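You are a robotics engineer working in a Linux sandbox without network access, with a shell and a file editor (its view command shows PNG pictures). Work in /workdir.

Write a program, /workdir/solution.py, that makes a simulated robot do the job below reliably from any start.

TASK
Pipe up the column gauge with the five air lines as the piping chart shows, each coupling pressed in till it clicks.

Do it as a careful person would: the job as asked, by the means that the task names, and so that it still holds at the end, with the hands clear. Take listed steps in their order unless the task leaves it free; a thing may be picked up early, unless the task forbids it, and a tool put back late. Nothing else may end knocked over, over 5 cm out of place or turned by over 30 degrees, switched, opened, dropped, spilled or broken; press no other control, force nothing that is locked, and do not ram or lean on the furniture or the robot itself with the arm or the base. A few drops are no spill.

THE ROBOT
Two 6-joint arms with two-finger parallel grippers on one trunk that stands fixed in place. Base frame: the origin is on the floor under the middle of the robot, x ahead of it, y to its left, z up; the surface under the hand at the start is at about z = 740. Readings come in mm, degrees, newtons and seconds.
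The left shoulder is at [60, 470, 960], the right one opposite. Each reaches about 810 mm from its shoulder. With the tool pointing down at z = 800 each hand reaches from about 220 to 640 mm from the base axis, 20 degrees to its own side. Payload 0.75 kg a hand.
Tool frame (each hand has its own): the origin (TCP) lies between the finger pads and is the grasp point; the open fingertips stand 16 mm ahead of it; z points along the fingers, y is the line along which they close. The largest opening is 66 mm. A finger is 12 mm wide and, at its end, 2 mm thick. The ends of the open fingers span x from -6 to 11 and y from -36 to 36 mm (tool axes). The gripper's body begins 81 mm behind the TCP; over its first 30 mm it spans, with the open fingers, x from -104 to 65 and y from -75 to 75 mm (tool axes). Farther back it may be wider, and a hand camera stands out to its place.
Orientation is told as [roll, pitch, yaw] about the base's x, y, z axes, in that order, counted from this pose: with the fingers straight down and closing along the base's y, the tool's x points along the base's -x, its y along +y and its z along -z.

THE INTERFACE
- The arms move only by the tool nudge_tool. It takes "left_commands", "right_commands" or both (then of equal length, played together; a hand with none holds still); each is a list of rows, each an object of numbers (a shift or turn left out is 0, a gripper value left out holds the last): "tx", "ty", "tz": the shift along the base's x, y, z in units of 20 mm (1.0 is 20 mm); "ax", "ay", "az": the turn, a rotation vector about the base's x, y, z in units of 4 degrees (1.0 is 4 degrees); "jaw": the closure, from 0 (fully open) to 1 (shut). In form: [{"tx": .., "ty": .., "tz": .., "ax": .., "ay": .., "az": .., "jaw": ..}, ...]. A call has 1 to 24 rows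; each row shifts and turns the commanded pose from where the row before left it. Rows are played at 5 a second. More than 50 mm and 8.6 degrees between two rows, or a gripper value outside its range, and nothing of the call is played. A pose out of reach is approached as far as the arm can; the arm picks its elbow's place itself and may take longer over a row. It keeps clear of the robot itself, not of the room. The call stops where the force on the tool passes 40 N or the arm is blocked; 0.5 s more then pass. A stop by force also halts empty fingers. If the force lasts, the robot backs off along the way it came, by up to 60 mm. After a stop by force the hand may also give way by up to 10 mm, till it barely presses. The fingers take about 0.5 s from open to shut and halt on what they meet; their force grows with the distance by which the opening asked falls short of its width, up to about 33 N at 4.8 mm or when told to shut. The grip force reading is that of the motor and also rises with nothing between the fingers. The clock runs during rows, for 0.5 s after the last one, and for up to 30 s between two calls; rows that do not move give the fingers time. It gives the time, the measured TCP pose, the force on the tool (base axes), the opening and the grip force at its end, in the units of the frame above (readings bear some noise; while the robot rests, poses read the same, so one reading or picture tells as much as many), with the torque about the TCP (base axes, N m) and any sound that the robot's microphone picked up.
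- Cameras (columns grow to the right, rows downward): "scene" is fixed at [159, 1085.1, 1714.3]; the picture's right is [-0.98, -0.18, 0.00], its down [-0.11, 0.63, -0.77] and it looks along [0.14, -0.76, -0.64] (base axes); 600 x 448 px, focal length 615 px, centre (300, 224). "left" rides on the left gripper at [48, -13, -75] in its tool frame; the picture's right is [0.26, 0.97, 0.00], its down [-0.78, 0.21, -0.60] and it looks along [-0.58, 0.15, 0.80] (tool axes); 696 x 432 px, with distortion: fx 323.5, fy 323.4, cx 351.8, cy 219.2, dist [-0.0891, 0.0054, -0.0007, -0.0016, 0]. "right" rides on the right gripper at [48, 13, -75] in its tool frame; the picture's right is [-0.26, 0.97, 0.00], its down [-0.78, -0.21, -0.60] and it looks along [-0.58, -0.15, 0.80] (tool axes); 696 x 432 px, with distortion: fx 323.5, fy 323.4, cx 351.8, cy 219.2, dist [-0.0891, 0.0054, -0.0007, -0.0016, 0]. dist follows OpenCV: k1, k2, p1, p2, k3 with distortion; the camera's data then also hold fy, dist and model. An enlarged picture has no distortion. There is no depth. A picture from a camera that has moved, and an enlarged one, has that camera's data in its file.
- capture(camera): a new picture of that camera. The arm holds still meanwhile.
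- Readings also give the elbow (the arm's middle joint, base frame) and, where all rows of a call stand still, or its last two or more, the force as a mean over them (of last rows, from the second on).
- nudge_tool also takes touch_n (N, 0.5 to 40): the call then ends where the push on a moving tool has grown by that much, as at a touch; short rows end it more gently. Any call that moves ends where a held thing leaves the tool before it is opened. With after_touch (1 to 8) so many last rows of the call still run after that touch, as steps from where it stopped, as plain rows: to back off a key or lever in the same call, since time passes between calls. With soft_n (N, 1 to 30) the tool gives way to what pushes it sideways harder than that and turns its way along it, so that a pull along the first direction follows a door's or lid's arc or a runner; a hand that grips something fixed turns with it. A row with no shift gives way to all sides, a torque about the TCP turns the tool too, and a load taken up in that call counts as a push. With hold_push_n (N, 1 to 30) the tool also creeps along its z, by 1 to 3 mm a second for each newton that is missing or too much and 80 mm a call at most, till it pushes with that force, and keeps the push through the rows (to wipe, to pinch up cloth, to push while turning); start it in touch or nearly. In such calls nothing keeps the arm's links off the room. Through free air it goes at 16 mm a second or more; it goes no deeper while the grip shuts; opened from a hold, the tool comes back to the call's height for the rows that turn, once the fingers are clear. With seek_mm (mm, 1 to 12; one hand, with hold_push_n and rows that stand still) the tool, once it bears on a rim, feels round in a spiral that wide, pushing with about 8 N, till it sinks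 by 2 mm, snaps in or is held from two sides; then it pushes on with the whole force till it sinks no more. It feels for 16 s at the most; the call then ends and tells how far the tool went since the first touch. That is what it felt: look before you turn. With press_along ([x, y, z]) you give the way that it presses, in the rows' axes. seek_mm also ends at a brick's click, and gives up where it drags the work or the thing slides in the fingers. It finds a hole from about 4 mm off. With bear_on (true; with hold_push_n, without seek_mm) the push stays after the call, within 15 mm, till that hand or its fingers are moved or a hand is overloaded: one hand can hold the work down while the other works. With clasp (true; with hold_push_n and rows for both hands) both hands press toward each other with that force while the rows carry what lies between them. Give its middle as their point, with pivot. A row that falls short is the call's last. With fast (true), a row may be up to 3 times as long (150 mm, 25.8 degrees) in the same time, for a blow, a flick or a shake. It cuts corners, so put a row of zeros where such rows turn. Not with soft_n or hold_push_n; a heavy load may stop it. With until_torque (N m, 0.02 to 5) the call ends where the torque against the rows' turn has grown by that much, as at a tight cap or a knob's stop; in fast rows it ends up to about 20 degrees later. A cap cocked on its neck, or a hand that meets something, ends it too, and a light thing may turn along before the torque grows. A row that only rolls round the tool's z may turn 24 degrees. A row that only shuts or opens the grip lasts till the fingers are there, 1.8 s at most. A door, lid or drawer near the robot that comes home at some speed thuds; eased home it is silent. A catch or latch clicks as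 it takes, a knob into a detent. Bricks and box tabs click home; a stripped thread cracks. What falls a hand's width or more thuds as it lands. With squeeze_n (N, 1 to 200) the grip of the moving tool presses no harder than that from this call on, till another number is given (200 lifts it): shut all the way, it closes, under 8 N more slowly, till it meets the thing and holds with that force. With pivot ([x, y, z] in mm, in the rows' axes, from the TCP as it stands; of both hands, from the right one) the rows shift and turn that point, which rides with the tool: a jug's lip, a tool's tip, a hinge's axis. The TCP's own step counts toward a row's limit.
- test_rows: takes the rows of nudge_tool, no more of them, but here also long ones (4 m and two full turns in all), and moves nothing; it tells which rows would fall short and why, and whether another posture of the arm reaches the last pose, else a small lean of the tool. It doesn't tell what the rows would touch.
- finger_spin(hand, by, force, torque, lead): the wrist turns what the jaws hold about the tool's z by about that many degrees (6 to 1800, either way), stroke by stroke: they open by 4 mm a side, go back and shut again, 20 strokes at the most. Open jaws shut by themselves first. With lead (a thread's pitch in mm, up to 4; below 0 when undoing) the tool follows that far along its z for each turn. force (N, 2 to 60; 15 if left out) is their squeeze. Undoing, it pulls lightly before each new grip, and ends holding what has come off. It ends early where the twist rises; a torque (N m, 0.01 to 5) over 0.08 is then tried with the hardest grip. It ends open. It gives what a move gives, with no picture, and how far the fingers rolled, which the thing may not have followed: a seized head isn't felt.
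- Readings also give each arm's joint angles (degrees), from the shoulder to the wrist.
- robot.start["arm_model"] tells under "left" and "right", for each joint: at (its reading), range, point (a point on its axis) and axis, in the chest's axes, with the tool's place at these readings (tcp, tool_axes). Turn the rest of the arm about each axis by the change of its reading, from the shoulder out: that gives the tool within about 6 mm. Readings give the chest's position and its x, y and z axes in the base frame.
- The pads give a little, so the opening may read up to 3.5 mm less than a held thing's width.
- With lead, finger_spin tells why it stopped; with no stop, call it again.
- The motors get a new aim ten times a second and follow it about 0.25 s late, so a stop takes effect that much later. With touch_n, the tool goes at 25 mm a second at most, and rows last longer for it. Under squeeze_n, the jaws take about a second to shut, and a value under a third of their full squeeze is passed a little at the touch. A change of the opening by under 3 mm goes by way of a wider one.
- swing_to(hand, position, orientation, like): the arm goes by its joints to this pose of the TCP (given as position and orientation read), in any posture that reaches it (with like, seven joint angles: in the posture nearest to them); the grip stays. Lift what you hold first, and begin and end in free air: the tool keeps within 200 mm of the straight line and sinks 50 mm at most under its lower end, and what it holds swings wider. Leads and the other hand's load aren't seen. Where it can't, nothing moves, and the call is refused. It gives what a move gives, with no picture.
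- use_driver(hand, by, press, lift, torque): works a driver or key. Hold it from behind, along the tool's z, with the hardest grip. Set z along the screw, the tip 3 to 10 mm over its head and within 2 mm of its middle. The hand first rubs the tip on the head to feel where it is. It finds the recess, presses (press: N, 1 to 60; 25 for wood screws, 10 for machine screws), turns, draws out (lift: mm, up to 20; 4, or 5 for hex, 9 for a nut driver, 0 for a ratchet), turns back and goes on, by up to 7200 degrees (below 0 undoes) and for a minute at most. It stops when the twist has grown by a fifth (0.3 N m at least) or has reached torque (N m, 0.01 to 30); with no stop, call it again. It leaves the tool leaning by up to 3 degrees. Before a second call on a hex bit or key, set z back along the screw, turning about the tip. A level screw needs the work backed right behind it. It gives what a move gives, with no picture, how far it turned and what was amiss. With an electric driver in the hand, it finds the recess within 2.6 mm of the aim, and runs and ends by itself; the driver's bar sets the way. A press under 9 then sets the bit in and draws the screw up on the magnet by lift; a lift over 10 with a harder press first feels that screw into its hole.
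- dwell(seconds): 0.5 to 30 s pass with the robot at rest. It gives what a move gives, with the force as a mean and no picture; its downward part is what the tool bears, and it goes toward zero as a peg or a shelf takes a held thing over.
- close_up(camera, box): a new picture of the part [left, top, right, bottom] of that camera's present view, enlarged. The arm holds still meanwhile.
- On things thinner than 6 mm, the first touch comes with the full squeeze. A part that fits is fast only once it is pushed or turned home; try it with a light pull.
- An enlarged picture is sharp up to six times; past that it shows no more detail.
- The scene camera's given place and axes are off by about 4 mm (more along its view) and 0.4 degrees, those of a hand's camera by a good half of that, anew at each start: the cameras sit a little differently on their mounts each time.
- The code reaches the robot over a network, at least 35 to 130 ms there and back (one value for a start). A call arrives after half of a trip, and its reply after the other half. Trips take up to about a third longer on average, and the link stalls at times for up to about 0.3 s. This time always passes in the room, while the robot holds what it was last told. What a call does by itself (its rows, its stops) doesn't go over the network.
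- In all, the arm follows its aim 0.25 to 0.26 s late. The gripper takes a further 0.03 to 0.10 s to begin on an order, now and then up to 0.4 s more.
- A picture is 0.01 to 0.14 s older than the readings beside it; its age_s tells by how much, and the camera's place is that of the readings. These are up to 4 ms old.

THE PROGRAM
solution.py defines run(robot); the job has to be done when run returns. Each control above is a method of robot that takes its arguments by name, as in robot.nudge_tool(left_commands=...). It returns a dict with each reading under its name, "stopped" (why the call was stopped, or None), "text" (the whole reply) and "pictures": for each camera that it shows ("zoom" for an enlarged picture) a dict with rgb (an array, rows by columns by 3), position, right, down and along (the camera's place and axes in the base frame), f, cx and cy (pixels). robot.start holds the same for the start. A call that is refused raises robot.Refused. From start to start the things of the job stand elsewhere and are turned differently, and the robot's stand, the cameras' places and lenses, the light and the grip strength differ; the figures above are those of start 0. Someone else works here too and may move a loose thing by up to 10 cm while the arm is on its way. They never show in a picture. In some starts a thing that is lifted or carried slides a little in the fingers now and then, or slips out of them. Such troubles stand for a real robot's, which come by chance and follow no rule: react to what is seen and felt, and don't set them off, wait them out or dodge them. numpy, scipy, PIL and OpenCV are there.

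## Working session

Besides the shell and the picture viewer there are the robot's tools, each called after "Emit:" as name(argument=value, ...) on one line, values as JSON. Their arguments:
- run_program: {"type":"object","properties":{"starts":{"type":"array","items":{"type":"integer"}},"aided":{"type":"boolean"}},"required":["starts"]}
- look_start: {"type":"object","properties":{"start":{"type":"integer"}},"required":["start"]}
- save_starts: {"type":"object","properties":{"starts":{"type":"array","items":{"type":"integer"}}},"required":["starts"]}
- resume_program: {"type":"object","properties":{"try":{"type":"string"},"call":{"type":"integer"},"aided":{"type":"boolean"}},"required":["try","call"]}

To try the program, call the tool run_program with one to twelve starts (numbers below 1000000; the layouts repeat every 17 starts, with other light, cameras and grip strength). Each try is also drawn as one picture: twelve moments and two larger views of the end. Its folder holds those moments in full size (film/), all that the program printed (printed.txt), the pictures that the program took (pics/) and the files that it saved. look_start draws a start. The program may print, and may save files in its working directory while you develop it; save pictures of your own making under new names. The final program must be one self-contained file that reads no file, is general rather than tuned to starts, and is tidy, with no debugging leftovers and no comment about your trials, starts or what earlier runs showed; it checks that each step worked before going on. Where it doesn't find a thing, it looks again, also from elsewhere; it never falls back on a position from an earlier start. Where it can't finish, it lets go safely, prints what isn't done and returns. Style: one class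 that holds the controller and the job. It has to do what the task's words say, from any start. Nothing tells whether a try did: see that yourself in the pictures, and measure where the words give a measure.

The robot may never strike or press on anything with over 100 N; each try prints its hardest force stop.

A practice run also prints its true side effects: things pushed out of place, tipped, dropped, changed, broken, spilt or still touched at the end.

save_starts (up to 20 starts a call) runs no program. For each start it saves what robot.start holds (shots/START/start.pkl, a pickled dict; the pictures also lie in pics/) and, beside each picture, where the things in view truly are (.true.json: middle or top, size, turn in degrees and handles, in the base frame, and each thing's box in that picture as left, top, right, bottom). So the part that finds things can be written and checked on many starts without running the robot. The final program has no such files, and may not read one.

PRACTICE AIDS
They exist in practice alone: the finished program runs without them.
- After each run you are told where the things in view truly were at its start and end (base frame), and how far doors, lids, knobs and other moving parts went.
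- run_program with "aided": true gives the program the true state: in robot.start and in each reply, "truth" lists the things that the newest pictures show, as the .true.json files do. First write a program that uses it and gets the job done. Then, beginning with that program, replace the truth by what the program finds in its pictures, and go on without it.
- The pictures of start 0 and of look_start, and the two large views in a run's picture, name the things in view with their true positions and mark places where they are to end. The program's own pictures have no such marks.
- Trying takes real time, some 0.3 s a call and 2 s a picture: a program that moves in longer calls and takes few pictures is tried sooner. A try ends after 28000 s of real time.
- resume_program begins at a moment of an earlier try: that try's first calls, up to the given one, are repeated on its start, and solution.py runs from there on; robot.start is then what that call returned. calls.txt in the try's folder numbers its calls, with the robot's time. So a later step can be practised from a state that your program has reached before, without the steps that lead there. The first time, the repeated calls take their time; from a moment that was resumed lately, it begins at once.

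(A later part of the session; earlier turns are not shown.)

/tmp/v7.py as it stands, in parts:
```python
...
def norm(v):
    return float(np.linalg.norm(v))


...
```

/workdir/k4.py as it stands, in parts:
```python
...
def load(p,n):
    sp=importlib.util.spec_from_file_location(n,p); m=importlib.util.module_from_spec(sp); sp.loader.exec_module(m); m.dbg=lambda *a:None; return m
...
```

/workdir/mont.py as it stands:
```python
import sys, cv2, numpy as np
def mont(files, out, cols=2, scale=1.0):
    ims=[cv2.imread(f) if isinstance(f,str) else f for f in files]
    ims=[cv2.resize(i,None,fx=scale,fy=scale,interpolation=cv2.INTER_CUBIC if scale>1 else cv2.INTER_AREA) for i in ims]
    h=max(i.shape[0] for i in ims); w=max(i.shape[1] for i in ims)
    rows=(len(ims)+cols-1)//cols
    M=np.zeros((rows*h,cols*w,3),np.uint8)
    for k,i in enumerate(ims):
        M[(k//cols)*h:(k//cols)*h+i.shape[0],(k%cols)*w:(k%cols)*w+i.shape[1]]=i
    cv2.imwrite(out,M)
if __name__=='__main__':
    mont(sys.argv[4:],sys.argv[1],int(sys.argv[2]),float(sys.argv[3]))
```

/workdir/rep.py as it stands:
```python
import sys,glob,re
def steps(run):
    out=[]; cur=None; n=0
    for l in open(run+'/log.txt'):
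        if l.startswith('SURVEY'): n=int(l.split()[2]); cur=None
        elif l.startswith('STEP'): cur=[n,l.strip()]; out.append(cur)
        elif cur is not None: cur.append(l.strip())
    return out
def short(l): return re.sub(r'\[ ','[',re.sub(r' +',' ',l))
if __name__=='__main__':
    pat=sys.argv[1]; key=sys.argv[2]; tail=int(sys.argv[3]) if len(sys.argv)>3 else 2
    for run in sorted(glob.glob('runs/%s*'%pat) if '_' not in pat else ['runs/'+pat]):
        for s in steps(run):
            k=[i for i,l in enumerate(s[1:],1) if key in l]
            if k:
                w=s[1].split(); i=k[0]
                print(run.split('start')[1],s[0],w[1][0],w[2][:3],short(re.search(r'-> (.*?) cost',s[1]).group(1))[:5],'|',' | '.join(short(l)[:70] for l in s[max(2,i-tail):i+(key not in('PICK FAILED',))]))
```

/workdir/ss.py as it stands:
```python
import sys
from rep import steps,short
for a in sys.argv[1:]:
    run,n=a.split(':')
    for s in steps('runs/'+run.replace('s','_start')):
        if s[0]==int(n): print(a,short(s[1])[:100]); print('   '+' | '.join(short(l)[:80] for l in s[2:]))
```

Emit:
run_program(starts=[342,343,344,345,346,349,351,352,353,355,357,368])

```text
start 342: the program ran to its end; ended at 931 s after 834 calls; force stops 0; side effects: none; picture: runs/041_start342/film.png
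truly, at the start (base frame, mm): black air line middle [363.0, 237.0, 743.0]; black coupling middle [394.0, 406.0, 747.0], turned -19.0 degrees; black coupling middle [331.0, 69.0, 747.0], turned -15.0 degrees; blue air line middle [377.0, -252.0, 743.0]; blue coupling middle [382.0, -70.0, 747.0], turned -3.0 degrees; blue coupling middle [373.0, -433.0, 747.0], turned -3.0 degrees; yellow air line middle [359.0, -6.0, 742.0]; yellow coupling middle [399.0, 273.0, 747.0], turned -15.0 degrees; yellow coupling middle [319.0, -284.0, 747.0], turned -14.0 degrees; red air line middle [321.0, 179.0, 743.0]; red coupling middle [338.0, 390.0, 747.0], turned -6.0 degrees; red coupling middle [304.0, -32.0, 747.0], turned -6.0 degrees; green air line middle [370.0, -6.0, 744.0]; green coupling middle [357.0, 264.0, 747.0], turned -82.0 degrees; green coupling middle [359.0, -277.0, 747.0], turned -5.0 degrees
truly, at the end (base frame, mm): black air line middle [485.0, 306.0, 818.0]; black coupling middle [490.0, 285.0, 789.0], turned 5.0 degrees; black coupling middle [490.0, 400.0, 789.0], turned -146.0 degrees; blue air line middle [530.0, 149.0, 853.0]; blue coupling middle [490.0, 230.0, 789.0], turned 176.0 degrees; blue coupling middle [490.0, 100.0, 789.0], turned -150.0 degrees; yellow air line middle [475.0, -118.0, 802.0]; yellow coupling middle [490.0, 40.0, 789.0], turned 1.0 degrees; yellow coupling middle [490.0, -285.0, 789.0], turned -149.0 degrees; red air line middle [476.0, -60.0, 827.0]; red coupling middle [490.0, -20.0, 789.0], turned -10.0 degrees; red coupling middle [490.0, -195.0, 789.0], turned -141.0 degrees; green air line middle [570.0, -231.0, 841.0]; green coupling middle [490.0, -80.0, 789.0], turned 33.0 degrees; green coupling middle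 [490.0, -375.0, 789.0], turned 123.0 degrees
RESULT 10 10 misses 0 0

start 343: the program ran to its end; ended at 994 s after 846 calls; force stops 0; side effects: none; picture: runs/041_start343/film.png
truly, at the start (base frame, mm): black air line middle [414.0, 229.0, 743.0]; black coupling middle [375.0, 62.0, 747.0], turned -16.0 degrees; blue air line middle [427.0, -252.0, 743.0]; blue coupling middle [480.0, -79.0, 747.0], turned -19.0 degrees; blue coupling middle [371.0, -425.0, 747.0], turned -26.0 degrees; yellow air line middle [509.0, -159.0, 742.0]; yellow coupling middle [517.0, 122.0, 747.0], turned -4.0 degrees; yellow coupling middle [500.0, -441.0, 747.0], turned -4.0 degrees; red air line middle [419.0, -29.0, 743.0]; red coupling middle [428.0, 182.0, 747.0], turned -2.0 degrees; red coupling middle [391.0, -237.0, 747.0], turned -16.0 degrees; green air line middle [448.0, -51.0, 743.0]; green coupling middle [468.0, 220.0, 747.0], turned -5.0 degrees; green coupling middle [430.0, -321.0, 747.0], turned -8.0 degrees
truly, at the end (base frame, mm): black air line middle [611.0, 249.0, 875.0]; black coupling middle [589.0, 300.0, 789.0], turned 42.0 degrees; black coupling middle [590.0, 185.0, 789.0], turned -172.0 degrees; blue air line middle [606.0, 97.0, 857.0]; blue coupling middle [590.0, 130.0, 789.0], turned -173.0 degrees; blue coupling middle [590.0, 0.0, 789.0], turned -171.0 degrees; yellow air line middle [575.0, -248.0, 784.0]; yellow coupling middle [590.0, -60.0, 789.0], turned -64.0 degrees; yellow coupling middle [590.0, -385.0, 789.0], turned 157.0 degrees; red air line middle [623.0, -211.0, 888.0]; red coupling middle [590.0, -120.0, 789.0], turned -29.0 degrees; red coupling middle [590.0, -295.0, 789.0], turned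 161.0 degrees; green air line middle [610.0, -296.0, 822.0]; green coupling middle [590.0, -180.0, 790.0], turned 27.0 degrees; green coupling middle [590.0, -475.0, 790.0], turned -151.0 degrees
RESULT 10 10 misses 1 0

start 344: the program ran to its end; ended at 995 s after 880 calls; force stops 0; side effects: none; picture: runs/041_start344/film.png
truly, at the start (base frame, mm): black air line middle [385.0, 361.0, 743.0]; black coupling middle [408.0, 531.0, 747.0], turned -10.0 degrees; black coupling middle [363.0, 191.0, 747.0], turned -10.0 degrees; blue air line middle [409.0, -147.0, 743.0]; blue coupling middle [382.0, 33.0, 747.0], turned 1.0 degrees; blue coupling middle [431.0, -327.0, 747.0], turned -1.0 degrees; yellow air line middle [497.0, 90.0, 742.0]; yellow coupling middle [507.0, 372.0, 747.0], turned -5.0 degrees; yellow coupling middle [488.0, -191.0, 747.0], turned -4.0 degrees; red air line middle [414.0, 45.0, 743.0]; red coupling middle [418.0, 256.0, 747.0], turned -8.0 degrees; red coupling middle [382.0, -159.0, 747.0], turned -108.0 degrees; green air line middle [447.0, 51.0, 742.0]; green coupling middle [464.0, 322.0, 747.0], turned -4.0 degrees; green coupling middle [429.0, -220.0, 747.0], turned -3.0 degrees
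truly, at the end (base frame, mm): black air line middle [610.0, 400.0, 875.0]; black coupling middle [590.0, 450.0, 789.0], turned 57.0 degrees; black coupling middle [590.0, 335.0, 789.0], turned -163.0 degrees; blue air line middle [624.0, 204.0, 870.0]; blue coupling middle [590.0, 280.0, 789.0], turned 11.0 degrees; blue coupling middle [590.0, 150.0, 789.0], turned 179.0 degrees; yellow air line middle [607.0, -68.0, 832.0]; yellow coupling middle [590.0, 90.0, 789.0], turned 57.0 degrees; yellow coupling middle [590.0, -235.0, 789.0], turned 174.0 degrees; red air line middle [628.0, -69.0, 882.0]; red coupling middle [590.0, 30.0, 789.0], turned -6.0 degrees; red coupling middle [590.0, -145.0, 789.0], turned -179.0 degrees; green air line middle [598.0, -160.0, 823.0]; green coupling middle [590.0, -30.0, 789.0], turned -25.0 degrees; green coupling middle [590.0, -325.0, 789.0], turned -132.0 degrees
RESULT 10 10 misses 1 0

start 345: the program ran to its end; ended at 1394 s after 1246 calls; force stops 0; side effects: none; picture: runs/041_start345/film.png
truly, at the start (base frame, mm): black air line middle [346.0, 295.0, 743.0]; black coupling middle [369.0, 465.0, 747.0], turned -7.0 degrees; black coupling middle [325.0, 124.0, 747.0], turned -6.0 degrees; blue air line middle [307.0, -182.0, 743.0]; blue coupling middle [323.0, -2.0, 747.0], turned -10.0 degrees; blue coupling middle [292.0, -363.0, 747.0], turned -8.0 degrees; yellow air line middle [450.0, -27.0, 742.0]; yellow coupling middle [468.0, 254.0, 747.0], turned -6.0 degrees; yellow coupling middle [432.0, -308.0, 747.0], turned -6.0 degrees; red air line middle [329.0, -86.0, 745.0]; red coupling middle [346.0, 29.0, 747.0], turned -84.0 degrees; red coupling middle [376.0,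 -252.0, 747.0], turned 171.0 degrees; green air line middle [403.0, 59.0, 744.0]; green coupling middle [431.0, 329.0, 747.0], turned -6.0 degrees; green coupling middle [413.0, -208.0, 747.0], turned -156.0 degrees
truly, at the end (base frame, mm): black air line middle [556.0, 349.0, 877.0]; black coupling middle [540.0, 400.0, 790.0], turned 42.0 degrees; black coupling middle [540.0, 285.0, 789.0], turned -166.0 degrees; blue air line middle [575.0, 157.0, 871.0]; blue coupling middle [540.0, 230.0, 789.0], turned -48.0 degrees; blue coupling middle [540.0, 100.0, 790.0], turned -72.0 degrees; yellow air line middle [596.0, -146.0, 871.0]; yellow coupling middle [540.0, 40.0, 789.0], turned 8.0 degrees; yellow coupling middle [540.0, -285.0, 789.0], turned -168.0 degrees; red air line middle [525.0, -110.0, 795.0]; red coupling middle [540.0, -20.0, 790.0], turned -27.0 degrees; red coupling middle [540.0, -195.0, 789.0], turned 138.0 degrees; green air line middle [523.0, -176.0, 804.0]; green coupling middle [540.0, -80.0, 790.0], turned 175.0 degrees; green coupling middle [540.0, -375.0, 789.0], turned -51.0 degrees
RESULT 10 10 misses 7 1

start 346: the program ran to its end; ended at 1142 s after 974 calls; force stops 0; side effects: none; picture: runs/041_start346/film.png
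truly, at the start (base frame, mm): black air line middle [354.0, 313.0, 743.0]; black coupling middle [342.0, 484.0, 747.0], turned 2.0 degrees; black coupling middle [367.0, 142.0, 747.0], turned 2.0 degrees; blue air line middle [433.0, -286.0, 745.0]; blue coupling middle [538.0, -141.0, 747.0], turned -51.0 degrees; blue coupling middle [357.0, -450.0, 747.0], turned -20.0 degrees; yellow air line middle [466.0, -1.0, 742.0]; yellow coupling middle [496.0, 280.0, 747.0], turned -4.0 degrees; yellow coupling middle [447.0, -282.0, 747.0], turned 7.0 degrees; red air line middle [410.0, 41.0, 743.0]; red coupling middle [421.0, 252.0, 747.0], turned -4.0 degrees; red coupling middle [398.0, -170.0, 747.0], turned -4.0 degrees; green air line middle [437.0, 118.0, 742.0]; green coupling middle [437.0, 389.0, 747.0], turned -3.0 degrees; green coupling middle [437.0, -154.0, 747.0], turned -3.0 degrees
truly, at the end (base frame, mm): black air line middle [611.0, 401.0, 875.0]; black coupling middle [590.0, 450.0, 790.0], turned 60.0 degrees; black coupling middle [590.0, 335.0, 789.0], turned -160.0 degrees; blue air line middle [624.0, 209.0, 872.0]; blue coupling middle [590.0, 150.0, 789.0], turned 36.0 degrees; blue coupling middle [590.0, 280.0, 790.0], turned -164.0 degrees; yellow air line middle [597.0, -101.0, 840.0]; yellow coupling middle [590.0, 90.0, 789.0], turned 4.0 degrees; yellow coupling middle [590.0, -235.0, 789.0], turned 165.0 degrees; red air line middle [626.0, -52.0, 885.0]; red coupling middle [590.0, 30.0, 789.0], turned 58.0 degrees; red coupling middle [590.0, -145.0, 789.0], turned 173.0 degrees; green air line middle [589.0, -174.0, 801.0]; green coupling middle [590.0, -30.0, 789.0], turned 7.0 degrees; green coupling middle [590.0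, -325.0, 789.0], turned 156.0 degrees
RESULT 10 10 misses 1 0

start 349: the program ran to its end; ended at 905 s after 785 calls; force stops 0; side effects: none; picture: runs/041_start349/film.png
truly, at the start (base frame, mm): black air line middle [334.0, 140.0, 743.0]; black coupling middle [343.0, 311.0, 747.0], turned -5.0 degrees; black coupling middle [334.0, -32.0, 747.0], turned 1.0 degrees; blue air line middle [392.0, -306.0, 745.0]; blue coupling middle [326.0, -138.0, 747.0], turned -69.0 degrees; blue coupling middle [466.0, -471.0, 747.0], turned 20.0 degrees; yellow air line middle [452.0, -38.0, 742.0]; yellow coupling middle [458.0, 244.0, 747.0], turned -4.0 degrees; yellow coupling middle [445.0, -319.0, 747.0], turned -4.0 degrees; red air line middle [366.0, -110.0, 744.0]; red coupling middle [440.0, 81.0, 747.0], turned 2.0 degrees; red coupling middle [347.0, -319.0, 747.0], turned 1.0 degrees; green air line middle [385.0, -72.0, 742.0]; green coupling middle [391.0, 199.0, 747.0], turned -4.0 degrees; green coupling middle [368.0, -341.0, 747.0], turned -7.0 degrees
truly, at the end (base frame, mm): black air line middle [560.0, 251.0, 876.0]; black coupling middle [540.0, 300.0, 789.0], turned 45.0 degrees; black coupling middle [540.0, 185.0, 789.0], turned -172.0 degrees; blue air line middle [573.0, 82.0, 865.0]; blue coupling middle [540.0, 130.0, 789.0], turned 2.0 degrees; blue coupling middle [540.0, 0.0, 789.0], turned -179.0 degrees; yellow air line middle [523.0, -247.0, 784.0]; yellow coupling middle [540.0, -60.0, 789.0], turned -63.0 degrees; yellow coupling middle [540.0, -385.0, 789.0], turned 158.0 degrees; red air line middle [571.0, -208.0, 889.0]; red coupling middle [540.0, -120.0, 790.0], turned 5.0 degrees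; red coupling middle [540.0, -295.0, 789.0], turned 170.0 degrees; green air line middle [559.0, -298.0, 817.0]; green coupling middle [540.0, -180.0, 789.0], turned 26.0 degrees; green coupling middle [540.0, -475.0, 789.0], turned -145.0 degrees
RESULT 10 10 misses 0 0

start 351: the program ran to its end; ended at 848 s after 768 calls; force stops 0; side effects: none; picture: runs/041_start351/film.png
truly, at the start (base frame, mm): black air line middle [432.0, 253.0, 743.0]; black coupling middle [443.0, 425.0, 747.0], turned -6.0 degrees; black coupling middle [421.0, 82.0, 747.0], turned -6.0 degrees; blue air line middle [383.0, -253.0, 744.0]; blue coupling middle [320.0, -83.0, 747.0], turned -77.0 degrees; blue coupling middle [447.0, -422.0, 747.0], turned 17.0 degrees; yellow air line middle [450.0, -11.0, 742.0]; yellow coupling middle [448.0, 270.0, 747.0], turned -2.0 degrees; yellow coupling middle [452.0, -293.0, 747.0], turned -2.0 degrees; red air line middle [347.0, -43.0, 743.0]; red coupling middle [351.0, 169.0, 747.0], turned -5.0 degrees; red coupling middle [327.0, -252.0, 747.0], turned -6.0 degrees; green air line middle [377.0, 14.0, 743.0]; green coupling middle [385.0, 286.0, 747.0], turned -4.0 degrees; green coupling middle [366.0, -257.0, 747.0], turned -155.0 degrees
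truly, at the end (base frame, mm): black air line middle [567.0, 297.0, 873.0]; black coupling middle [540.0, 350.0, 790.0], turned 34.0 degrees; black coupling middle [540.0, 235.0, 789.0], turned -179.0 degrees; blue air line middle [545.0, 89.0, 811.0]; blue coupling middle [540.0, 180.0, 789.0], turned 142.0 degrees; blue coupling middle [540.0, 50.0, 789.0], turned -162.0 degrees; yellow air line middle [523.0, -197.0, 790.0]; yellow coupling middle [540.0, -10.0, 789.0], turned -60.0 degrees; yellow coupling middle [540.0, -335.0, 789.0], turned 168.0 degrees; red air line middle [558.0, -171.0, 892.0]; red coupling middle [540.0, -70.0, 789.0], turned -28.0 degrees; red coupling middle [540.0, -245.0, 789.0], turned 176.0 degrees; green air line middle [535.0, -288.0, 810.0]; green coupling middle [540.0, -130.0, 790.0], turned 1.0 degrees; green coupling middle [540.0, -425.0, 789.0], turned 147.0 degrees
RESULT 10 10 misses 0 0

start 352: the program ran to its end; ended at 983 s after 848 calls; force stops 0; side effects: none; picture: runs/041_start352/film.png
truly, at the start (base frame, mm): black air line middle [286.0, 245.0, 743.0]; black coupling middle [284.0, 417.0, 747.0], turned -2.0 degrees; black coupling middle [288.0, 74.0, 747.0], turned -2.0 degrees; blue air line middle [405.0, -182.0, 745.0]; blue coupling middle [449.0, -7.0, 747.0], turned 166.0 degrees; blue coupling middle [386.0, -362.0, 747.0], turned -6.0 degrees; yellow air line middle [458.0, -18.0, 742.0]; yellow coupling middle [472.0, 263.0, 747.0], turned -5.0 degrees; yellow coupling middle [445.0, -299.0, 747.0], turned -5.0 degrees; red air line middle [398.0, 127.0, 744.0]; red coupling middle [350.0, 331.0, 747.0], turned 6.0 degrees; red coupling middle [436.0, -78.0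, 747.0], turned -178.0 degrees; green air line middle [392.0, 25.0, 742.0]; green coupling middle [430.0, 293.0, 747.0], turned -8.0 degrees; green coupling middle [354.0, -243.0, 747.0], turned -14.0 degrees
truly, at the end (base frame, mm): black air line middle [569.0, 353.0, 869.0]; black coupling middle [540.0, 400.0, 789.0], turned 25.0 degrees; black coupling middle [540.0, 285.0, 789.0], turned -175.0 degrees; blue air line middle [559.0, 150.0, 877.0]; blue coupling middle [540.0, 230.0, 789.0], turned 9.0 degrees; blue coupling middle [540.0, 100.0, 789.0], turned 149.0 degrees; yellow air line middle [597.0, -145.0, 869.0]; yellow coupling middle [540.0, 40.0, 789.0], turned 4.0 degrees; yellow coupling middle [540.0, -285.0, 789.0], turned -157.0 degrees; red air line middle [508.0, -64.0, 835.0]; red coupling middle [540.0, -20.0, 789.0], turned -6.0 degrees; red coupling middle [540.0, -195.0, 790.0], turned -120.0 degrees; green air line middle [533.0, -241.0, 808.0]; green coupling middle [540.0, -79.0, 789.0], turned -26.0 degrees; green coupling middle [540.0, -375.0, 789.0], turned 163.0 degrees
RESULT 10 10 misses 0 0

start 353: the program ran to its end; ended at 1154 s after 1027 calls; force stops 0; side effects: none; picture: runs/041_start353/film.png
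truly, at the start (base frame, mm): black air line middle [368.0, 214.0, 743.0]; black coupling middle [354.0, 385.0, 747.0], turned 3.0 degrees; black coupling middle [382.0, 43.0, 747.0], turned -2.0 degrees; blue air line middle [342.0, -115.0, 745.0]; blue coupling middle [407.0, 26.0, 747.0], turned 121.0 degrees; blue coupling middle [363.0, -290.0, 747.0], turned 8.0 degrees; yellow air line middle [470.0, 0.0, 742.0]; yellow coupling middle [468.0, 282.0, 747.0], turned -2.0 degrees; yellow coupling middle [471.0, -281.0, 747.0], turned -2.0 degrees; red air line middle [314.0, 11.0, 744.0]; red coupling middle [282.0, 220.0, 747.0], turned 9.0 degrees; red coupling middle [315.0, -197.0, 747.0], turned 172.0 degrees; green air line middle [431.0, -54.0, 742.0]; green coupling middle [436.0, 217.0, 747.0], turned -4.0 degrees; green coupling middle [426.0, -326.0, 747.0], turned -4.0 degrees
truly, at the end (base frame, mm): black air line middle [564.0, 346.0, 875.0]; black coupling middle [540.0, 400.0, 789.0], turned 26.0 degrees; black coupling middle [540.0, 285.0, 790.0], turned -176.0 degrees; blue air line middle [539.0, 113.0, 825.0]; blue coupling middle [540.0, 230.0, 789.0], turned -85.0 degrees; blue coupling middle [540.0, 100.0, 789.0], turned -103.0 degrees; yellow air line middle [527.0, -149.0, 787.0]; yellow coupling middle [540.0, 40.0, 789.0], turned -45.0 degrees; yellow coupling middle [540.0, -285.0, 789.0], turned 168.0 degrees; red air line middle [522.0, -60.0, 815.0]; red coupling middle [540.0, -20.0, 789.0], turned 19.0 degrees; red coupling middle [540.0, -195.0, 789.0], turned -156.0 degrees; green air line middle [583.0, -212.0, 832.0]; green coupling middle [540.0, -80.0, 790.0], turned 3.0 degrees; green coupling middle [540.0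, -375.0, 789.0], turned 163.0 degrees
RESULT 10 10 misses 0 1

start 355: the program ran to its end; ended at 1112 s after 1015 calls; force stops 0; side effects: none; picture: runs/041_start355/film.png
truly, at the start (base frame, mm): black air line middle [353.0, 243.0, 743.0]; black coupling middle [393.0, 410.0, 747.0], turned -17.0 degrees; black coupling middle [312.0, 77.0, 747.0], turned -8.0 degrees; blue air line middle [363.0, -239.0, 743.0]; blue coupling middle [325.0, -61.0, 747.0], turned 10.0 degrees; blue coupling middle [401.0, -416.0, 747.0], turned 10.0 degrees; yellow air line middle [441.0, -33.0, 743.0]; yellow coupling middle [446.0, 242.0, 747.0], turned 172.0 degrees; yellow coupling middle [454.0, -312.0, 747.0], turned 0.0 degrees; red air line middle [345.0, 35.0, 744.0]; red coupling middle [275.0, 232.0, 747.0], turned 31.0 degrees; red coupling middle [369.0, -174.0, 747.0], turned -176.0 degrees; green air line middle [444.0, 128.0, 743.0]; green coupling middle [452.0, 396.0, 747.0], turned -9.0 degrees; green coupling middle [414.0, -136.0, 747.0], turned -16.0 degrees
truly, at the end (base frame, mm): black air line middle [563.0, 350.0, 874.0]; black coupling middle [540.0, 400.0, 789.0], turned 51.0 degrees; black coupling middle [540.0, 285.0, 789.0], turned -176.0 degrees; blue air line middle [561.0, 151.0, 876.0]; blue coupling middle [540.0, 230.0, 789.0], turned 2.0 degrees; blue coupling middle [540.0, 100.0, 789.0], turned 145.0 degrees; yellow air line middle [517.0, -89.0, 786.0]; yellow coupling middle [540.0, 40.0, 789.0], turned -38.0 degrees; yellow coupling middle [540.0, -285.0, 789.0], turned 175.0 degrees; red air line middle [577.0, -106.0, 883.0]; red coupling middle [540.0, -20.0, 789.0], turned 17.0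 degrees; red coupling middle [540.0, -195.0, 790.0], turned -117.0 degrees; green air line middle [505.0, -208.0, 784.0]; green coupling middle [540.0, -80.0, 789.0], turned 2.0 degrees; green coupling middle [540.0, -375.0, 789.0], turned 168.0 degrees
RESULT 10 10 misses 1 0

start 357: the program ran to its end; ended at 1096 s after 936 calls; force stops 0; side effects: none; picture: runs/041_start357/film.png
truly, at the start (base frame, mm): black air line middle [349.0, 240.0, 743.0]; black coupling middle [378.0, 409.0, 747.0], turned -12.0 degrees; black coupling middle [321.0, 71.0, 747.0], turned -12.0 degrees; blue air line middle [350.0, -181.0, 743.0]; blue coupling middle [328.0, -2.0, 747.0], turned 10.0 degrees; blue coupling middle [378.0, -359.0, 747.0], turned 2.0 degrees; yellow air line middle [421.0, -66.0, 742.0]; yellow coupling middle [441.0, 213.0, 747.0], turned -6.0 degrees; yellow coupling middle [411.0, -346.0, 747.0], turned -10.0 degrees; red air line middle [349.0, 24.0, 743.0]; red coupling middle [362.0, 234.0, 747.0], turned -7.0 degrees; red coupling middle [320.0, -185.0, 747.0], turned -99.0 degrees; green air line middle [439.0, 55.0, 744.0]; green coupling middle [482.0, 293.0, 747.0], turned -9.0 degrees; green coupling middle [280.0, -1.0, 747.0], turned 141.0 degrees
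truly, at the end (base frame, mm): black air line middle [566.0, 347.0, 872.0]; black coupling middle [540.0, 400.0, 789.0], turned 21.0 degrees; black coupling middle [540.0, 285.0, 789.0], turned 179.0 degrees; blue air line middle [561.0, 152.0, 877.0]; blue coupling middle [540.0, 230.0, 789.0], turned 30.0 degrees; blue coupling middle [540.0, 100.0, 790.0], turned 144.0 degrees; yellow air line middle [535.0, -140.0, 823.0]; yellow coupling middle [540.0, 40.0, 789.0], turned -4.0 degrees; yellow coupling middle [540.0, -285.0, 789.0], turned 175.0 degrees; red air line middle [560.0, -130.0, 887.0]; red coupling middle [540.0, -20.0, 789.0], turned -11.0 degrees; red coupling middle [540.0, -195.0, 789.0], turned 120.0 degrees; green air line middle [565.0, -236.0, 821.0]; green coupling middle [540.0, -80.0, 789.0], turned 1.0 degrees; green coupling middle [540.0, -375.0, 790.0], turned 162.0 degrees
RESULT 10 10 misses 0 0

start 368: the program ran to its end; ended at 853 s after 815 calls; force stops 0; side effects: ag green line a on the floor; ag green line b on the floor; picture: runs/041_start368/film.png
truly, at the start (base frame, mm): black air line middle [432.0, 253.0, 743.0]; black coupling middle [443.0, 425.0, 747.0], turned -6.0 degrees; black coupling middle [421.0, 82.0, 747.0], turned -6.0 degrees; blue air line middle [383.0, -253.0, 744.0]; blue coupling middle [320.0, -83.0, 747.0], turned -77.0 degrees; blue coupling middle [447.0, -422.0, 747.0], turned 17.0 degrees; yellow air line middle [450.0, -11.0, 742.0]; yellow coupling middle [448.0, 270.0, 747.0], turned -2.0 degrees; yellow coupling middle [452.0, -293.0, 747.0], turned -2.0 degrees; red air line middle [347.0, -43.0, 743.0]; red coupling middle [351.0, 169.0, 747.0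], turned -5.0 degrees; red coupling middle [327.0, -252.0, 747.0], turned -6.0 degrees; green air line middle [377.0, 14.0, 743.0]; green coupling middle [385.0, 286.0, 747.0], turned -4.0 degrees; green coupling middle [366.0, -257.0, 747.0], turned -155.0 degrees
truly, at the end (base frame, mm): black air line middle [568.0, 299.0, 872.0]; black coupling middle [540.0, 350.0, 789.0], turned 35.0 degrees; black coupling middle [540.0, 235.0, 790.0], turned 179.0 degrees; blue air line middle [564.0, 125.0, 876.0]; blue coupling middle [540.0, 180.0, 789.0], turned -37.0 degrees; blue coupling middle [540.0, 50.0, 789.0], turned -160.0 degrees; yellow air line middle [524.0, -197.0, 784.0]; yellow coupling middle [540.0, -10.0, 789.0], turned -58.0 degrees; yellow coupling middle [540.0, -335.0, 789.0], turned 166.0 degrees; red air line middle [558.0, -176.0, 890.0]; red coupling middle [540.0, -70.0, 789.0], turned -29.0 degrees; red coupling middle [540.0, -245.0, 789.0], turned 172.0 degrees; green air line middle [208.0, -312.0, 4.0]; green coupling middle [179.0, -437.0, 7.0], turned -48.0 degrees; green coupling middle [79.0, -209.0, 7.0], turned 171.0 degrees
Not done: the green line is not in port 3 or WIDTH.
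RESULT 8 8 misses 0 0
```

```bash
cd /workdir; R=runs/041_start368; grep -E "^STEP|STOP|HEARD|FAILED|SURVEY|travel" $R/log.txt | sed 's/  */ /g' | cut -c1-330 | head -24; ls $R | grep map | tr '\n' ' '
```

```text
SURVEY call 22 t=12 real 40 bla(434,424,86 s0.95 c30) bla(415,83,-81 s0.89 c22) blu(320,-80,107 s0.99 c28) blu(451,-415,-70 s0.92 c30) yel(442,271,91 s1.00 c10) yel(454,-287,-88 s0.95 c30) red(348,168,90 s0.99 c24) red(329,-250,-94 s0.85 c30) gre(379,285,89 s0.90 c30) gre(368,-254,-98 s0.85 c8) blu>red gre>blu
STEP left black [414.8 82.9] -> A cost 11.5 rank 10.1 lean 33 skew 0 tilt 0 tail 0 az 5.8 ahead 130 drag None
SURVEY call 84 t=88 real 180 bla(427,414,132 s1.00 c30) blu(319,-83,107 s1.00 c29) blu(453,-421,-70 s0.96 c30) yel(442,272,92 s1.00 c30) yel(454,-289,-88 s0.96 c30) red(348,167,90 s0.97 c24) red(328,-252,-93 s0.85 c30) gre(380,285,88 s0.92 c30) gre(368,-256,-94 s0.83 c9) blu>red gre>blu
STEP right yellow [ 454.5 -289.2] -> RING cost 19.0 rank 17.9 lean 33 skew 0 tilt 0 tail 0 az -9.2 ahead 130 drag [ 371.7 -520.2]
SURVEY call 170 t=194 real 418 bla(427,413,132 s1.00 c30) blu(322,-84,107 s1.00 c25) blu(454,-422,-70 s0.92 c30) yel(392,-33,92 s0.96 c12) red(347,167,90 s0.97 c25) red(328,-254,-94 s0.84 c30) gre(379,285,89 s0.91 c30) gre(364,-258,-97 s0.82 c9) blu>red gre>blu
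STEP right yellow [392.5 -32.8] -> 1 cost 4.5 rank 54 lean 33 skew 0 tilt 0 tail 0 az 0.8 ahead 130 drag None
SURVEY call 252 t=288 real 634 bla(427,413,132 s1.00 c30) blu(322,-84,108 s1.00 c25) blu(455,-420,-70 s0.95 c30) red(347,167,90 s0.95 c25) red(328,-253,-94 s0.83 c29) gre(378,285,90 s0.94 c30) gre(363,-257,-98 s0.67 c7) blu>red gre>blu
STEP left black [426.9 413.3] -> (array([323.8, 359.2]), 150) cost 47.5 rank 0.0 lean 18 skew 0 tilt 0 tail 0
SURVEY call 287 t=326 real 706 bla(326,355,168 s1.00 c30) blu(326,-84,108 s1.00 c26) blu(457,-420,-70 s0.96 c30) red(352,166,91 s1.00 c23) red(331,-252,-93 s0.93 c29) gre(382,282,90 s0.93 c30) gre(365,-255,-98 s0.90 c10) blu>red gre>blu
STEP left black [326.4 355.5] -> BLOW cost 0.8 rank 0 lean 33 skew 0 tilt 0 tail 0 az 10.8 ahead 130 drag None
SURVEY call 344 t=394 real 819 blu(323,-84,108 s1.00 c25) blu(455,-420,-70 s0.95 c30) red(348,167,90 s0.96 c24) red(329,-252,-95 s0.80 c28) gre(379,286,90 s0.97 c30) gre(362,-256,-100 s0.80 c10) blu>red gre>blu
STEP left green [378.9 286.1] -> (array([292.3, 118.7]), 101) cost 61.4 rank 0.0 lean 33 skew 0 tilt 0 tail 0
 HEARD call 369 thud, thud
SURVEY call 379 t=433 real 926 blu(322,-82,108 s1.00 c29) blu(456,-419,-70 s0.89 c30) red(352,170,91 s0.99 c30) red(300,-242,-109 s0.94 c30) blu>red
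STEP right blue [ 455.8 -418.9] -> AIR cost 28.8 rank 10.0 lean 33 skew 0 tilt 0 tail 0 az 20.8 ahead 130 drag None
SURVEY call 467 t=532 real 1171 blu(332,-44,-136 s0.95 c12) red(351,171,90 s0.95 c30) red(298,-239,-112 s0.75 c30) blu>red
STEP left blue [332.2 -44.5] -> B cost 11.3 rank 0 lean 33 skew 0 tilt 0 tail 0 az 0.8 ahead 130 drag None
SURVEY call 551 t=630 real 1329 red(349,171,91 s0.91 c30) red(297,-238,-110 s0.76 c30)
STEP left red [349.4 170.7] -> 2 cost 7.8 rank 10.0 lean 33 skew 0 tilt 0 tail 0 az -24.2 ahead 130 drag None
SURVEY call 636 t=723 real 1548 red(291,-236,-176 s1.00 c30)
STEP right red [ 290.6 -235.8] -> BORE cost 0.6 rank 18 lean 33 skew 0 tilt 0 tail 0 az -4.2 ahead 130 drag None
SURVEY call 693 t=787 real 1653
SURVEY call 705 t=793 real 1668
SURVEY call 717 t=799 real 1685
map022.jpg map084.jpg map170.jpg map252.jpg map287.jpg map344.jpg map379.jpg map467.jpg map551.jpg map636.jpg map693.jpg map705.jpg map717.jpg map729.jpg map741.jpg map753.jpg map765.jpg map777.jpg map789.jpg map801.jpg map815.jpg 
```

```bash
cd /workdir; R=runs/041_start368; python3 ss.py 041s368:344; python3 mont.py v/m.jpg 1 1.0 $R/map344.jpg $R/map379.jpg; sed -n '360,372p' $R/calls.txt; ls $R/film; grep -E "^STEP.*array" runs/040*/log.txt runs/041*/log.txt runs/036*/log.txt | wc -l; grep -B12 "HEARD.*thud" runs/0{36,40,41}*/log.txt | grep -E "STEP|HEARD" | sed 's/  */ /g' | cut -c1-170
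```

```text
041s368:344 STEP left green [378.9 286.1] -> (array([292.3, 118.7]), 101) cost 61.4 rank 0.0 lean 33 skew 0 tilt
   lying 0.91 [-3. 0. 0.] | fit 0.92 [-0.7 0.4 -1.1] -0.5 | down miss [1.1 0.4 0.5] 0 | fit 0.85 [2.7 3.5 -0.7] 0.8 | down miss [-0.3 -0.3 0.2] 2 | touch [-1.3 1.8 0.4] True [-0.9, -1.0, 2.3] | width 12.6 | HEARD call 369 thud, thud
360 414.4 s nudge_tool
361 417.6 s nudge_tool
362 419.2 s nudge_tool
363 421.4 s nudge_tool
364 422.3 s nudge_tool
365 423.7 s nudge_tool
366 424.7 s nudge_tool
367 425.7 s nudge_tool
368 428.3 s nudge_tool
369 429.7 s nudge_tool
370 429.8 s close_up
371 429.9 s close_up
372 430.0 s close_up
00_0s.png
01_37s.png
02_73s.png
03_110s.png
04_157s.png
05_216s.png
06_267s.png
07_370s.png
08_511s.png
09_630s.png
10_736s.png
11_853s.png
130
runs/036_start325/log.txt-STEP right green [ 346.9 -260.6] -> WIDTH cost 23.6 rank 20.6 lean 33 skew 0 tilt 0 tail 0 az -30.6 ahead 130 drag [ 273.1 -508. ]
runs/036_start325/log.txt: HEARD call 117 thud
runs/040_start334/log.txt-STEP right red [477.8 -77.2] -> (array([ 332.1, -200.7]), -147) cost 64.9 rank 0.0 lean -15 skew -10 tilt 0 tail 0
runs/040_start334/log.txt: HEARD call 849 thud
runs/040_start334/log.txt-STEP right green [467.7 -25.9] -> (array([ 330.8, -120.7]), 125) cost 48.4 rank 15.0 lean -15 skew 0 tilt 0 tail 0
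runs/040_start334/log.txt: HEARD call 946 thud
runs/041_start368/log.txt-STEP left green [378.9 286.1] -> (array([292.3, 118.7]), 101) cost 61.4 rank 0.0 lean 33 skew 0 tilt 0 tail 0
runs/041_start368/log.txt: HEARD call 369 thud, thud
```

View /workdir/v/m.jpg

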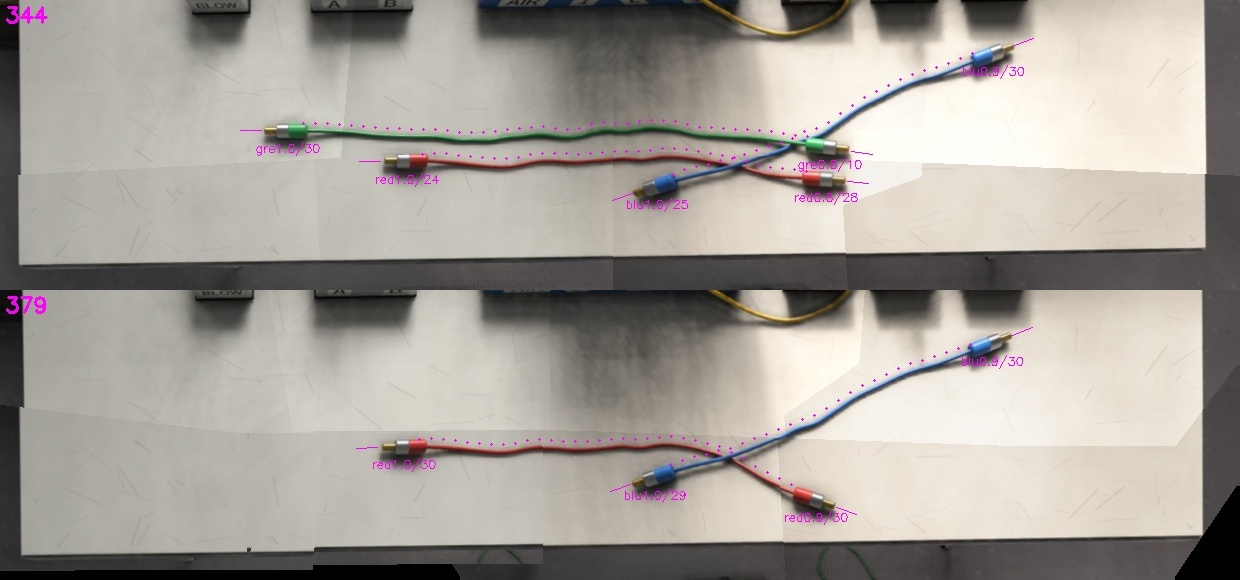

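```bash
cd /workdir; cat > k5.py <<'E'
import sys,glob,pickle,re,numpy as np
from rep import steps
L={"black": 345, "blue": 363, "yellow": 563, "red": 423, "green": 543}
CH={"black": ("BLOW", "A"), "blue": ("B", "AIR"), "yellow": ("1", "RING"),"red": ("2", "BORE"), "green": ("3", "WIDTH")}
for r in sys.argv[1:]:
  for run in sorted(glob.glob('runs/%s_*'%r)):
    S=steps(run)
    for s in S:
        if 'array' not in s[1]: continue
        w=s[1].split(); c=w[2]
        nums=[float(x) for x in re.findall(r'-?\d+\.?\d*',s[1].split('cost')[0])]
        st=pickle.load(open(run+'/state%03d.pkl'%s[0],'rb'))
        if any(p in st['seated'] for p in CH[c]): continue
        e=np.array(nums[:2]); spot=np.array(nums[2:4]); edge=st['row_origin'][0]-290
        ends=[x.p[:2] for x in st['loose'][c]]
        if len(ends)<2: print(run[5:],s[0],c,'lone'); continue
        far=max(ends,key=lambda p:np.linalg.norm(p-e)); d=np.linalg.norm(spot-far); d0=np.linalg.norm(e-far)
        h=np.sqrt(3*min(d,L[c])*max(L[c]-d,0)/8); mid=(spot[0]+far[0])/2-edge
        print(run[5:],s[0],c,'d0 %.0f d %.0f L %d sag %.0f mid %.0f spot %.0f far %.0f  over %.0f'%(d0,d,L[c],h,mid,spot[0]-edge,far[0]-edge,h-mid), re.search(r'cost \S+',s[1]).group(0), 'FAILED' if any('FAILED' in l for l in s) else '')
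E
python3 k5.py 030 036 040 041
```

```text
Traceback (most recent call last):
  File "/workdir/k5.py", line 19, in <module>
    print(run[5:],s[0],c,'d0 %.0f d %.0f L %d sag %.0f mid %.0f spot %.0f far %.0f  over %.0f'%(d0,d,L[c],h,mid,spot[0]-edge,far[0]-edge,h-mid), re.search(r'cost \S+',s[1]).group(0), 'FAILED' if any('FAILED' in l for l in s) else '')
                                                                                                                                                                                                   ~~~^^^^^^^^^^^^^^^^^^^^^^^^^^
  File "/workdir/k5.py", line 19, in <genexpr>
    print(run[5:],s[0],c,'d0 %.0f d %.0f L %d sag %.0f mid %.0f spot %.0f far %.0f  over %.0f'%(d0,d,L[c],h,mid,spot[0]-edge,far[0]-edge,h-mid), re.search(r'cost \S+',s[1]).group(0), 'FAILED' if any('FAILED' in l for l in s) else '')
                                                                                                                                                                                                       ^^^^^^^^^^^^^
TypeError: argument of type 'int' is not iterable
```

```bash
cd /workdir; sed -i 's/for l in s) else/for l in s[1:]) else/' k5.py; python3 k5.py 030 036 040 041 | sed 's/_start/ /'
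```

```text
030 204 549 blue d0 359 d 493 L 363 sag 0 mid 105 spot 79 far 130  over -105 cost 47.1 
030 205 275 blue d0 270 d 321 L 363 sag 71 mid 72 spot 46 far 97  over -1 cost 57.2 
030 205 393 blue d0 317 d 397 L 363 sag 0 mid 85 spot 81 far 88  over -85 cost 53.1 
030 205 525 black d0 446 d 483 L 345 sag 0 mid 135 spot 148 far 122  over -135 cost 67.4 
030 205 556 blue d0 325 d 363 L 363 sag 8 mid 89 spot 79 far 99  over -81 cost 70.9 
030 205 748 blue d0 268 d 356 L 363 sag 31 mid 71 spot 46 far 95  over -40 cost 60.1 
030 206 683 black d0 250 d 362 L 345 sag 0 mid 178 spot 116 far 239  over -178 cost 51.4 
030 206 941 red lone
030 208 526 blue d0 355 d 511 L 363 sag 0 mid 106 spot 82 far 131  over -106 cost 47.7 
030 209 506 blue d0 362 d 492 L 363 sag 0 mid 63 spot 79 far 48  over -63 cost 47.0 
030 210 255 blue d0 354 d 588 L 363 sag 0 mid 52 spot 45 far 59  over -52 cost 67.3 FAILED
030 210 600 blue d0 348 d 298 L 363 sag 85 mid 136 spot 45 far 226  over -51 cost 84.8 
030 212 597 blue d0 360 d 608 L 363 sag 0 mid 88 spot 81 far 95  over -88 cost 48.5 FAILED
030 212 624 blue d0 363 d 245 L 363 sag 104 mid 93 spot 116 far 71  over 11 cost 70.5 
036 318 300 blue d0 359 d 209 L 363 sag 110 mid 123 spot 45 far 201  over -13 cost 68.6 
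036 319 559 blue d0 290 d 414 L 363 sag 0 mid 96 spot 79 far 113  over -96 cost 48.1 
036 320 659 blue d0 361 d 581 L 363 sag 0 mid 87 spot 79 far 95  over -87 cost 48.2 
036 321 233 blue d0 362 d 552 L 363 sag 0 mid 114 spot 81 far 148  over -114 cost 47.8 
036 321 533 green d0 539 d 588 L 543 sag 0 mid 177 spot 149 far 205  over -177 cost 45.6 
036 323 569 blue d0 357 d 491 L 363 sag 0 mid 105 spot 79 far 131  over -105 cost 47.1 
036 327 437 blue d0 364 d 513 L 363 sag 0 mid 106 spot 82 far 129  over -106 cost 47.6 
036 328 370 blue d0 357 d 492 L 363 sag 0 mid 63 spot 80 far 47  over -63 cost 47.4 
036 328 583 green d0 520 d 521 L 543 sag 65 mid 197 spot 149 far 244  over -131 cost 63.4 
036 328 742 green d0 510 d 531 L 543 sag 49 mid 163 spot 79 far 248  over -114 cost 64.5 
036 328 776 green d0 520 d 549 L 543 sag 0 mid 180 spot 114 far 247  over -180 cost 64.7 
036 328 809 green d0 526 d 554 L 543 sag 0 mid 199 spot 149 far 248  over -199 cost 65.3 
036 328 843 green d0 534 d 599 L 543 sag 0 mid 169 spot 185 far 153  over -169 cost 66.2 
036 329 211 blue d0 353 d 587 L 363 sag 0 mid 52 spot 44 far 60  over -52 cost 67.3 
036 329 512 green d0 540 d 531 L 543 sag 48 mid 103 spot 78 far 129  over -56 cost 62.6 
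036 329 545 green d0 517 d 609 L 543 sag 0 mid 110 spot 152 far 68  over -110 cost 48.0 
040 331 526 blue d0 362 d 606 L 363 sag 0 mid 88 spot 80 far 97  over -88 cost 48.4 
040 335 342 blue d0 361 d 207 L 363 sag 110 mid 123 spot 45 far 200  over -13 cost 68.7 
040 336 592 blue d0 307 d 409 L 363 sag 0 mid 93 spot 79 far 106  over -93 cost 47.8 
040 336 661 blue d0 334 d 271 L 363 sag 97 mid 113 spot 151 far 76  over -17 cost 54.1 
040 337 655 blue d0 361 d 581 L 363 sag 0 mid 86 spot 78 far 94  over -86 cost 48.2 
040 338 223 blue d0 364 d 552 L 363 sag 0 mid 114 spot 81 far 148  over -114 cost 47.8 
040 338 462 green d0 535 d 553 L 543 sag 0 mid 159 spot 114 far 204  over -159 cost 45.7 
040 340 298 blue d0 364 d 492 L 363 sag 0 mid 105 spot 79 far 131  over -105 cost 47.0 
040 340 738 green lone
041 344 349 blue d0 358 d 512 L 363 sag 0 mid 105 spot 82 far 127  over -105 cost 47.7 
041 344 670 green d0 537 d 606 L 543 sag 0 mid 139 spot 111 far 166  over -139 cost 71.0 
041 345 468 blue d0 358 d 493 L 363 sag 0 mid 64 spot 80 far 48  over -64 cost 47.1 
041 345 646 green d0 512 d 381 L 543 sag 152 mid 149 spot 45 far 253  over 3 cost 72.7 
041 345 770 green d0 406 d 545 L 543 sag 0 mid 140 spot 185 far 94  over -140 cost 67.2 FAILED
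041 345 809 green d0 409 d 343 L 543 sag 160 mid 180 spot 115 far 245  over -20 cost 64.3 
041 346 599 blue d0 352 d 550 L 363 sag 0 mid 70 spot 80 far 60  over -70 cost 76.8 FAILED
041 346 636 blue d0 358 d 280 L 363 sag 93 mid 131 spot 45 far 217  over -38 cost 85.5 
041 352 313 blue d0 361 d 495 L 363 sag 0 mid 108 spot 80 far 136  over -108 cost 47.6 
041 353 489 blue d0 315 d 413 L 363 sag 0 mid 98 spot 79 far 116  over -98 cost 47.2 
041 355 268 blue d0 362 d 550 L 363 sag 0 mid 114 spot 81 far 147  over -114 cost 47.8 
041 355 454 green d0 535 d 553 L 543 sag 0 mid 161 spot 114 far 208  over -161 cost 45.7 
041 355 708 green d0 507 d 513 L 543 sag 76 mid 156 spot 113 far 200  over -80 cost 70.8 
041 357 604 blue d0 357 d 491 L 363 sag 0 mid 103 spot 79 far 127  over -103 cost 47.1 
041 368 344 green d0 543 d 382 L 543 sag 152 mid 77 spot 42 far 112  over 75 cost 61.4 
```

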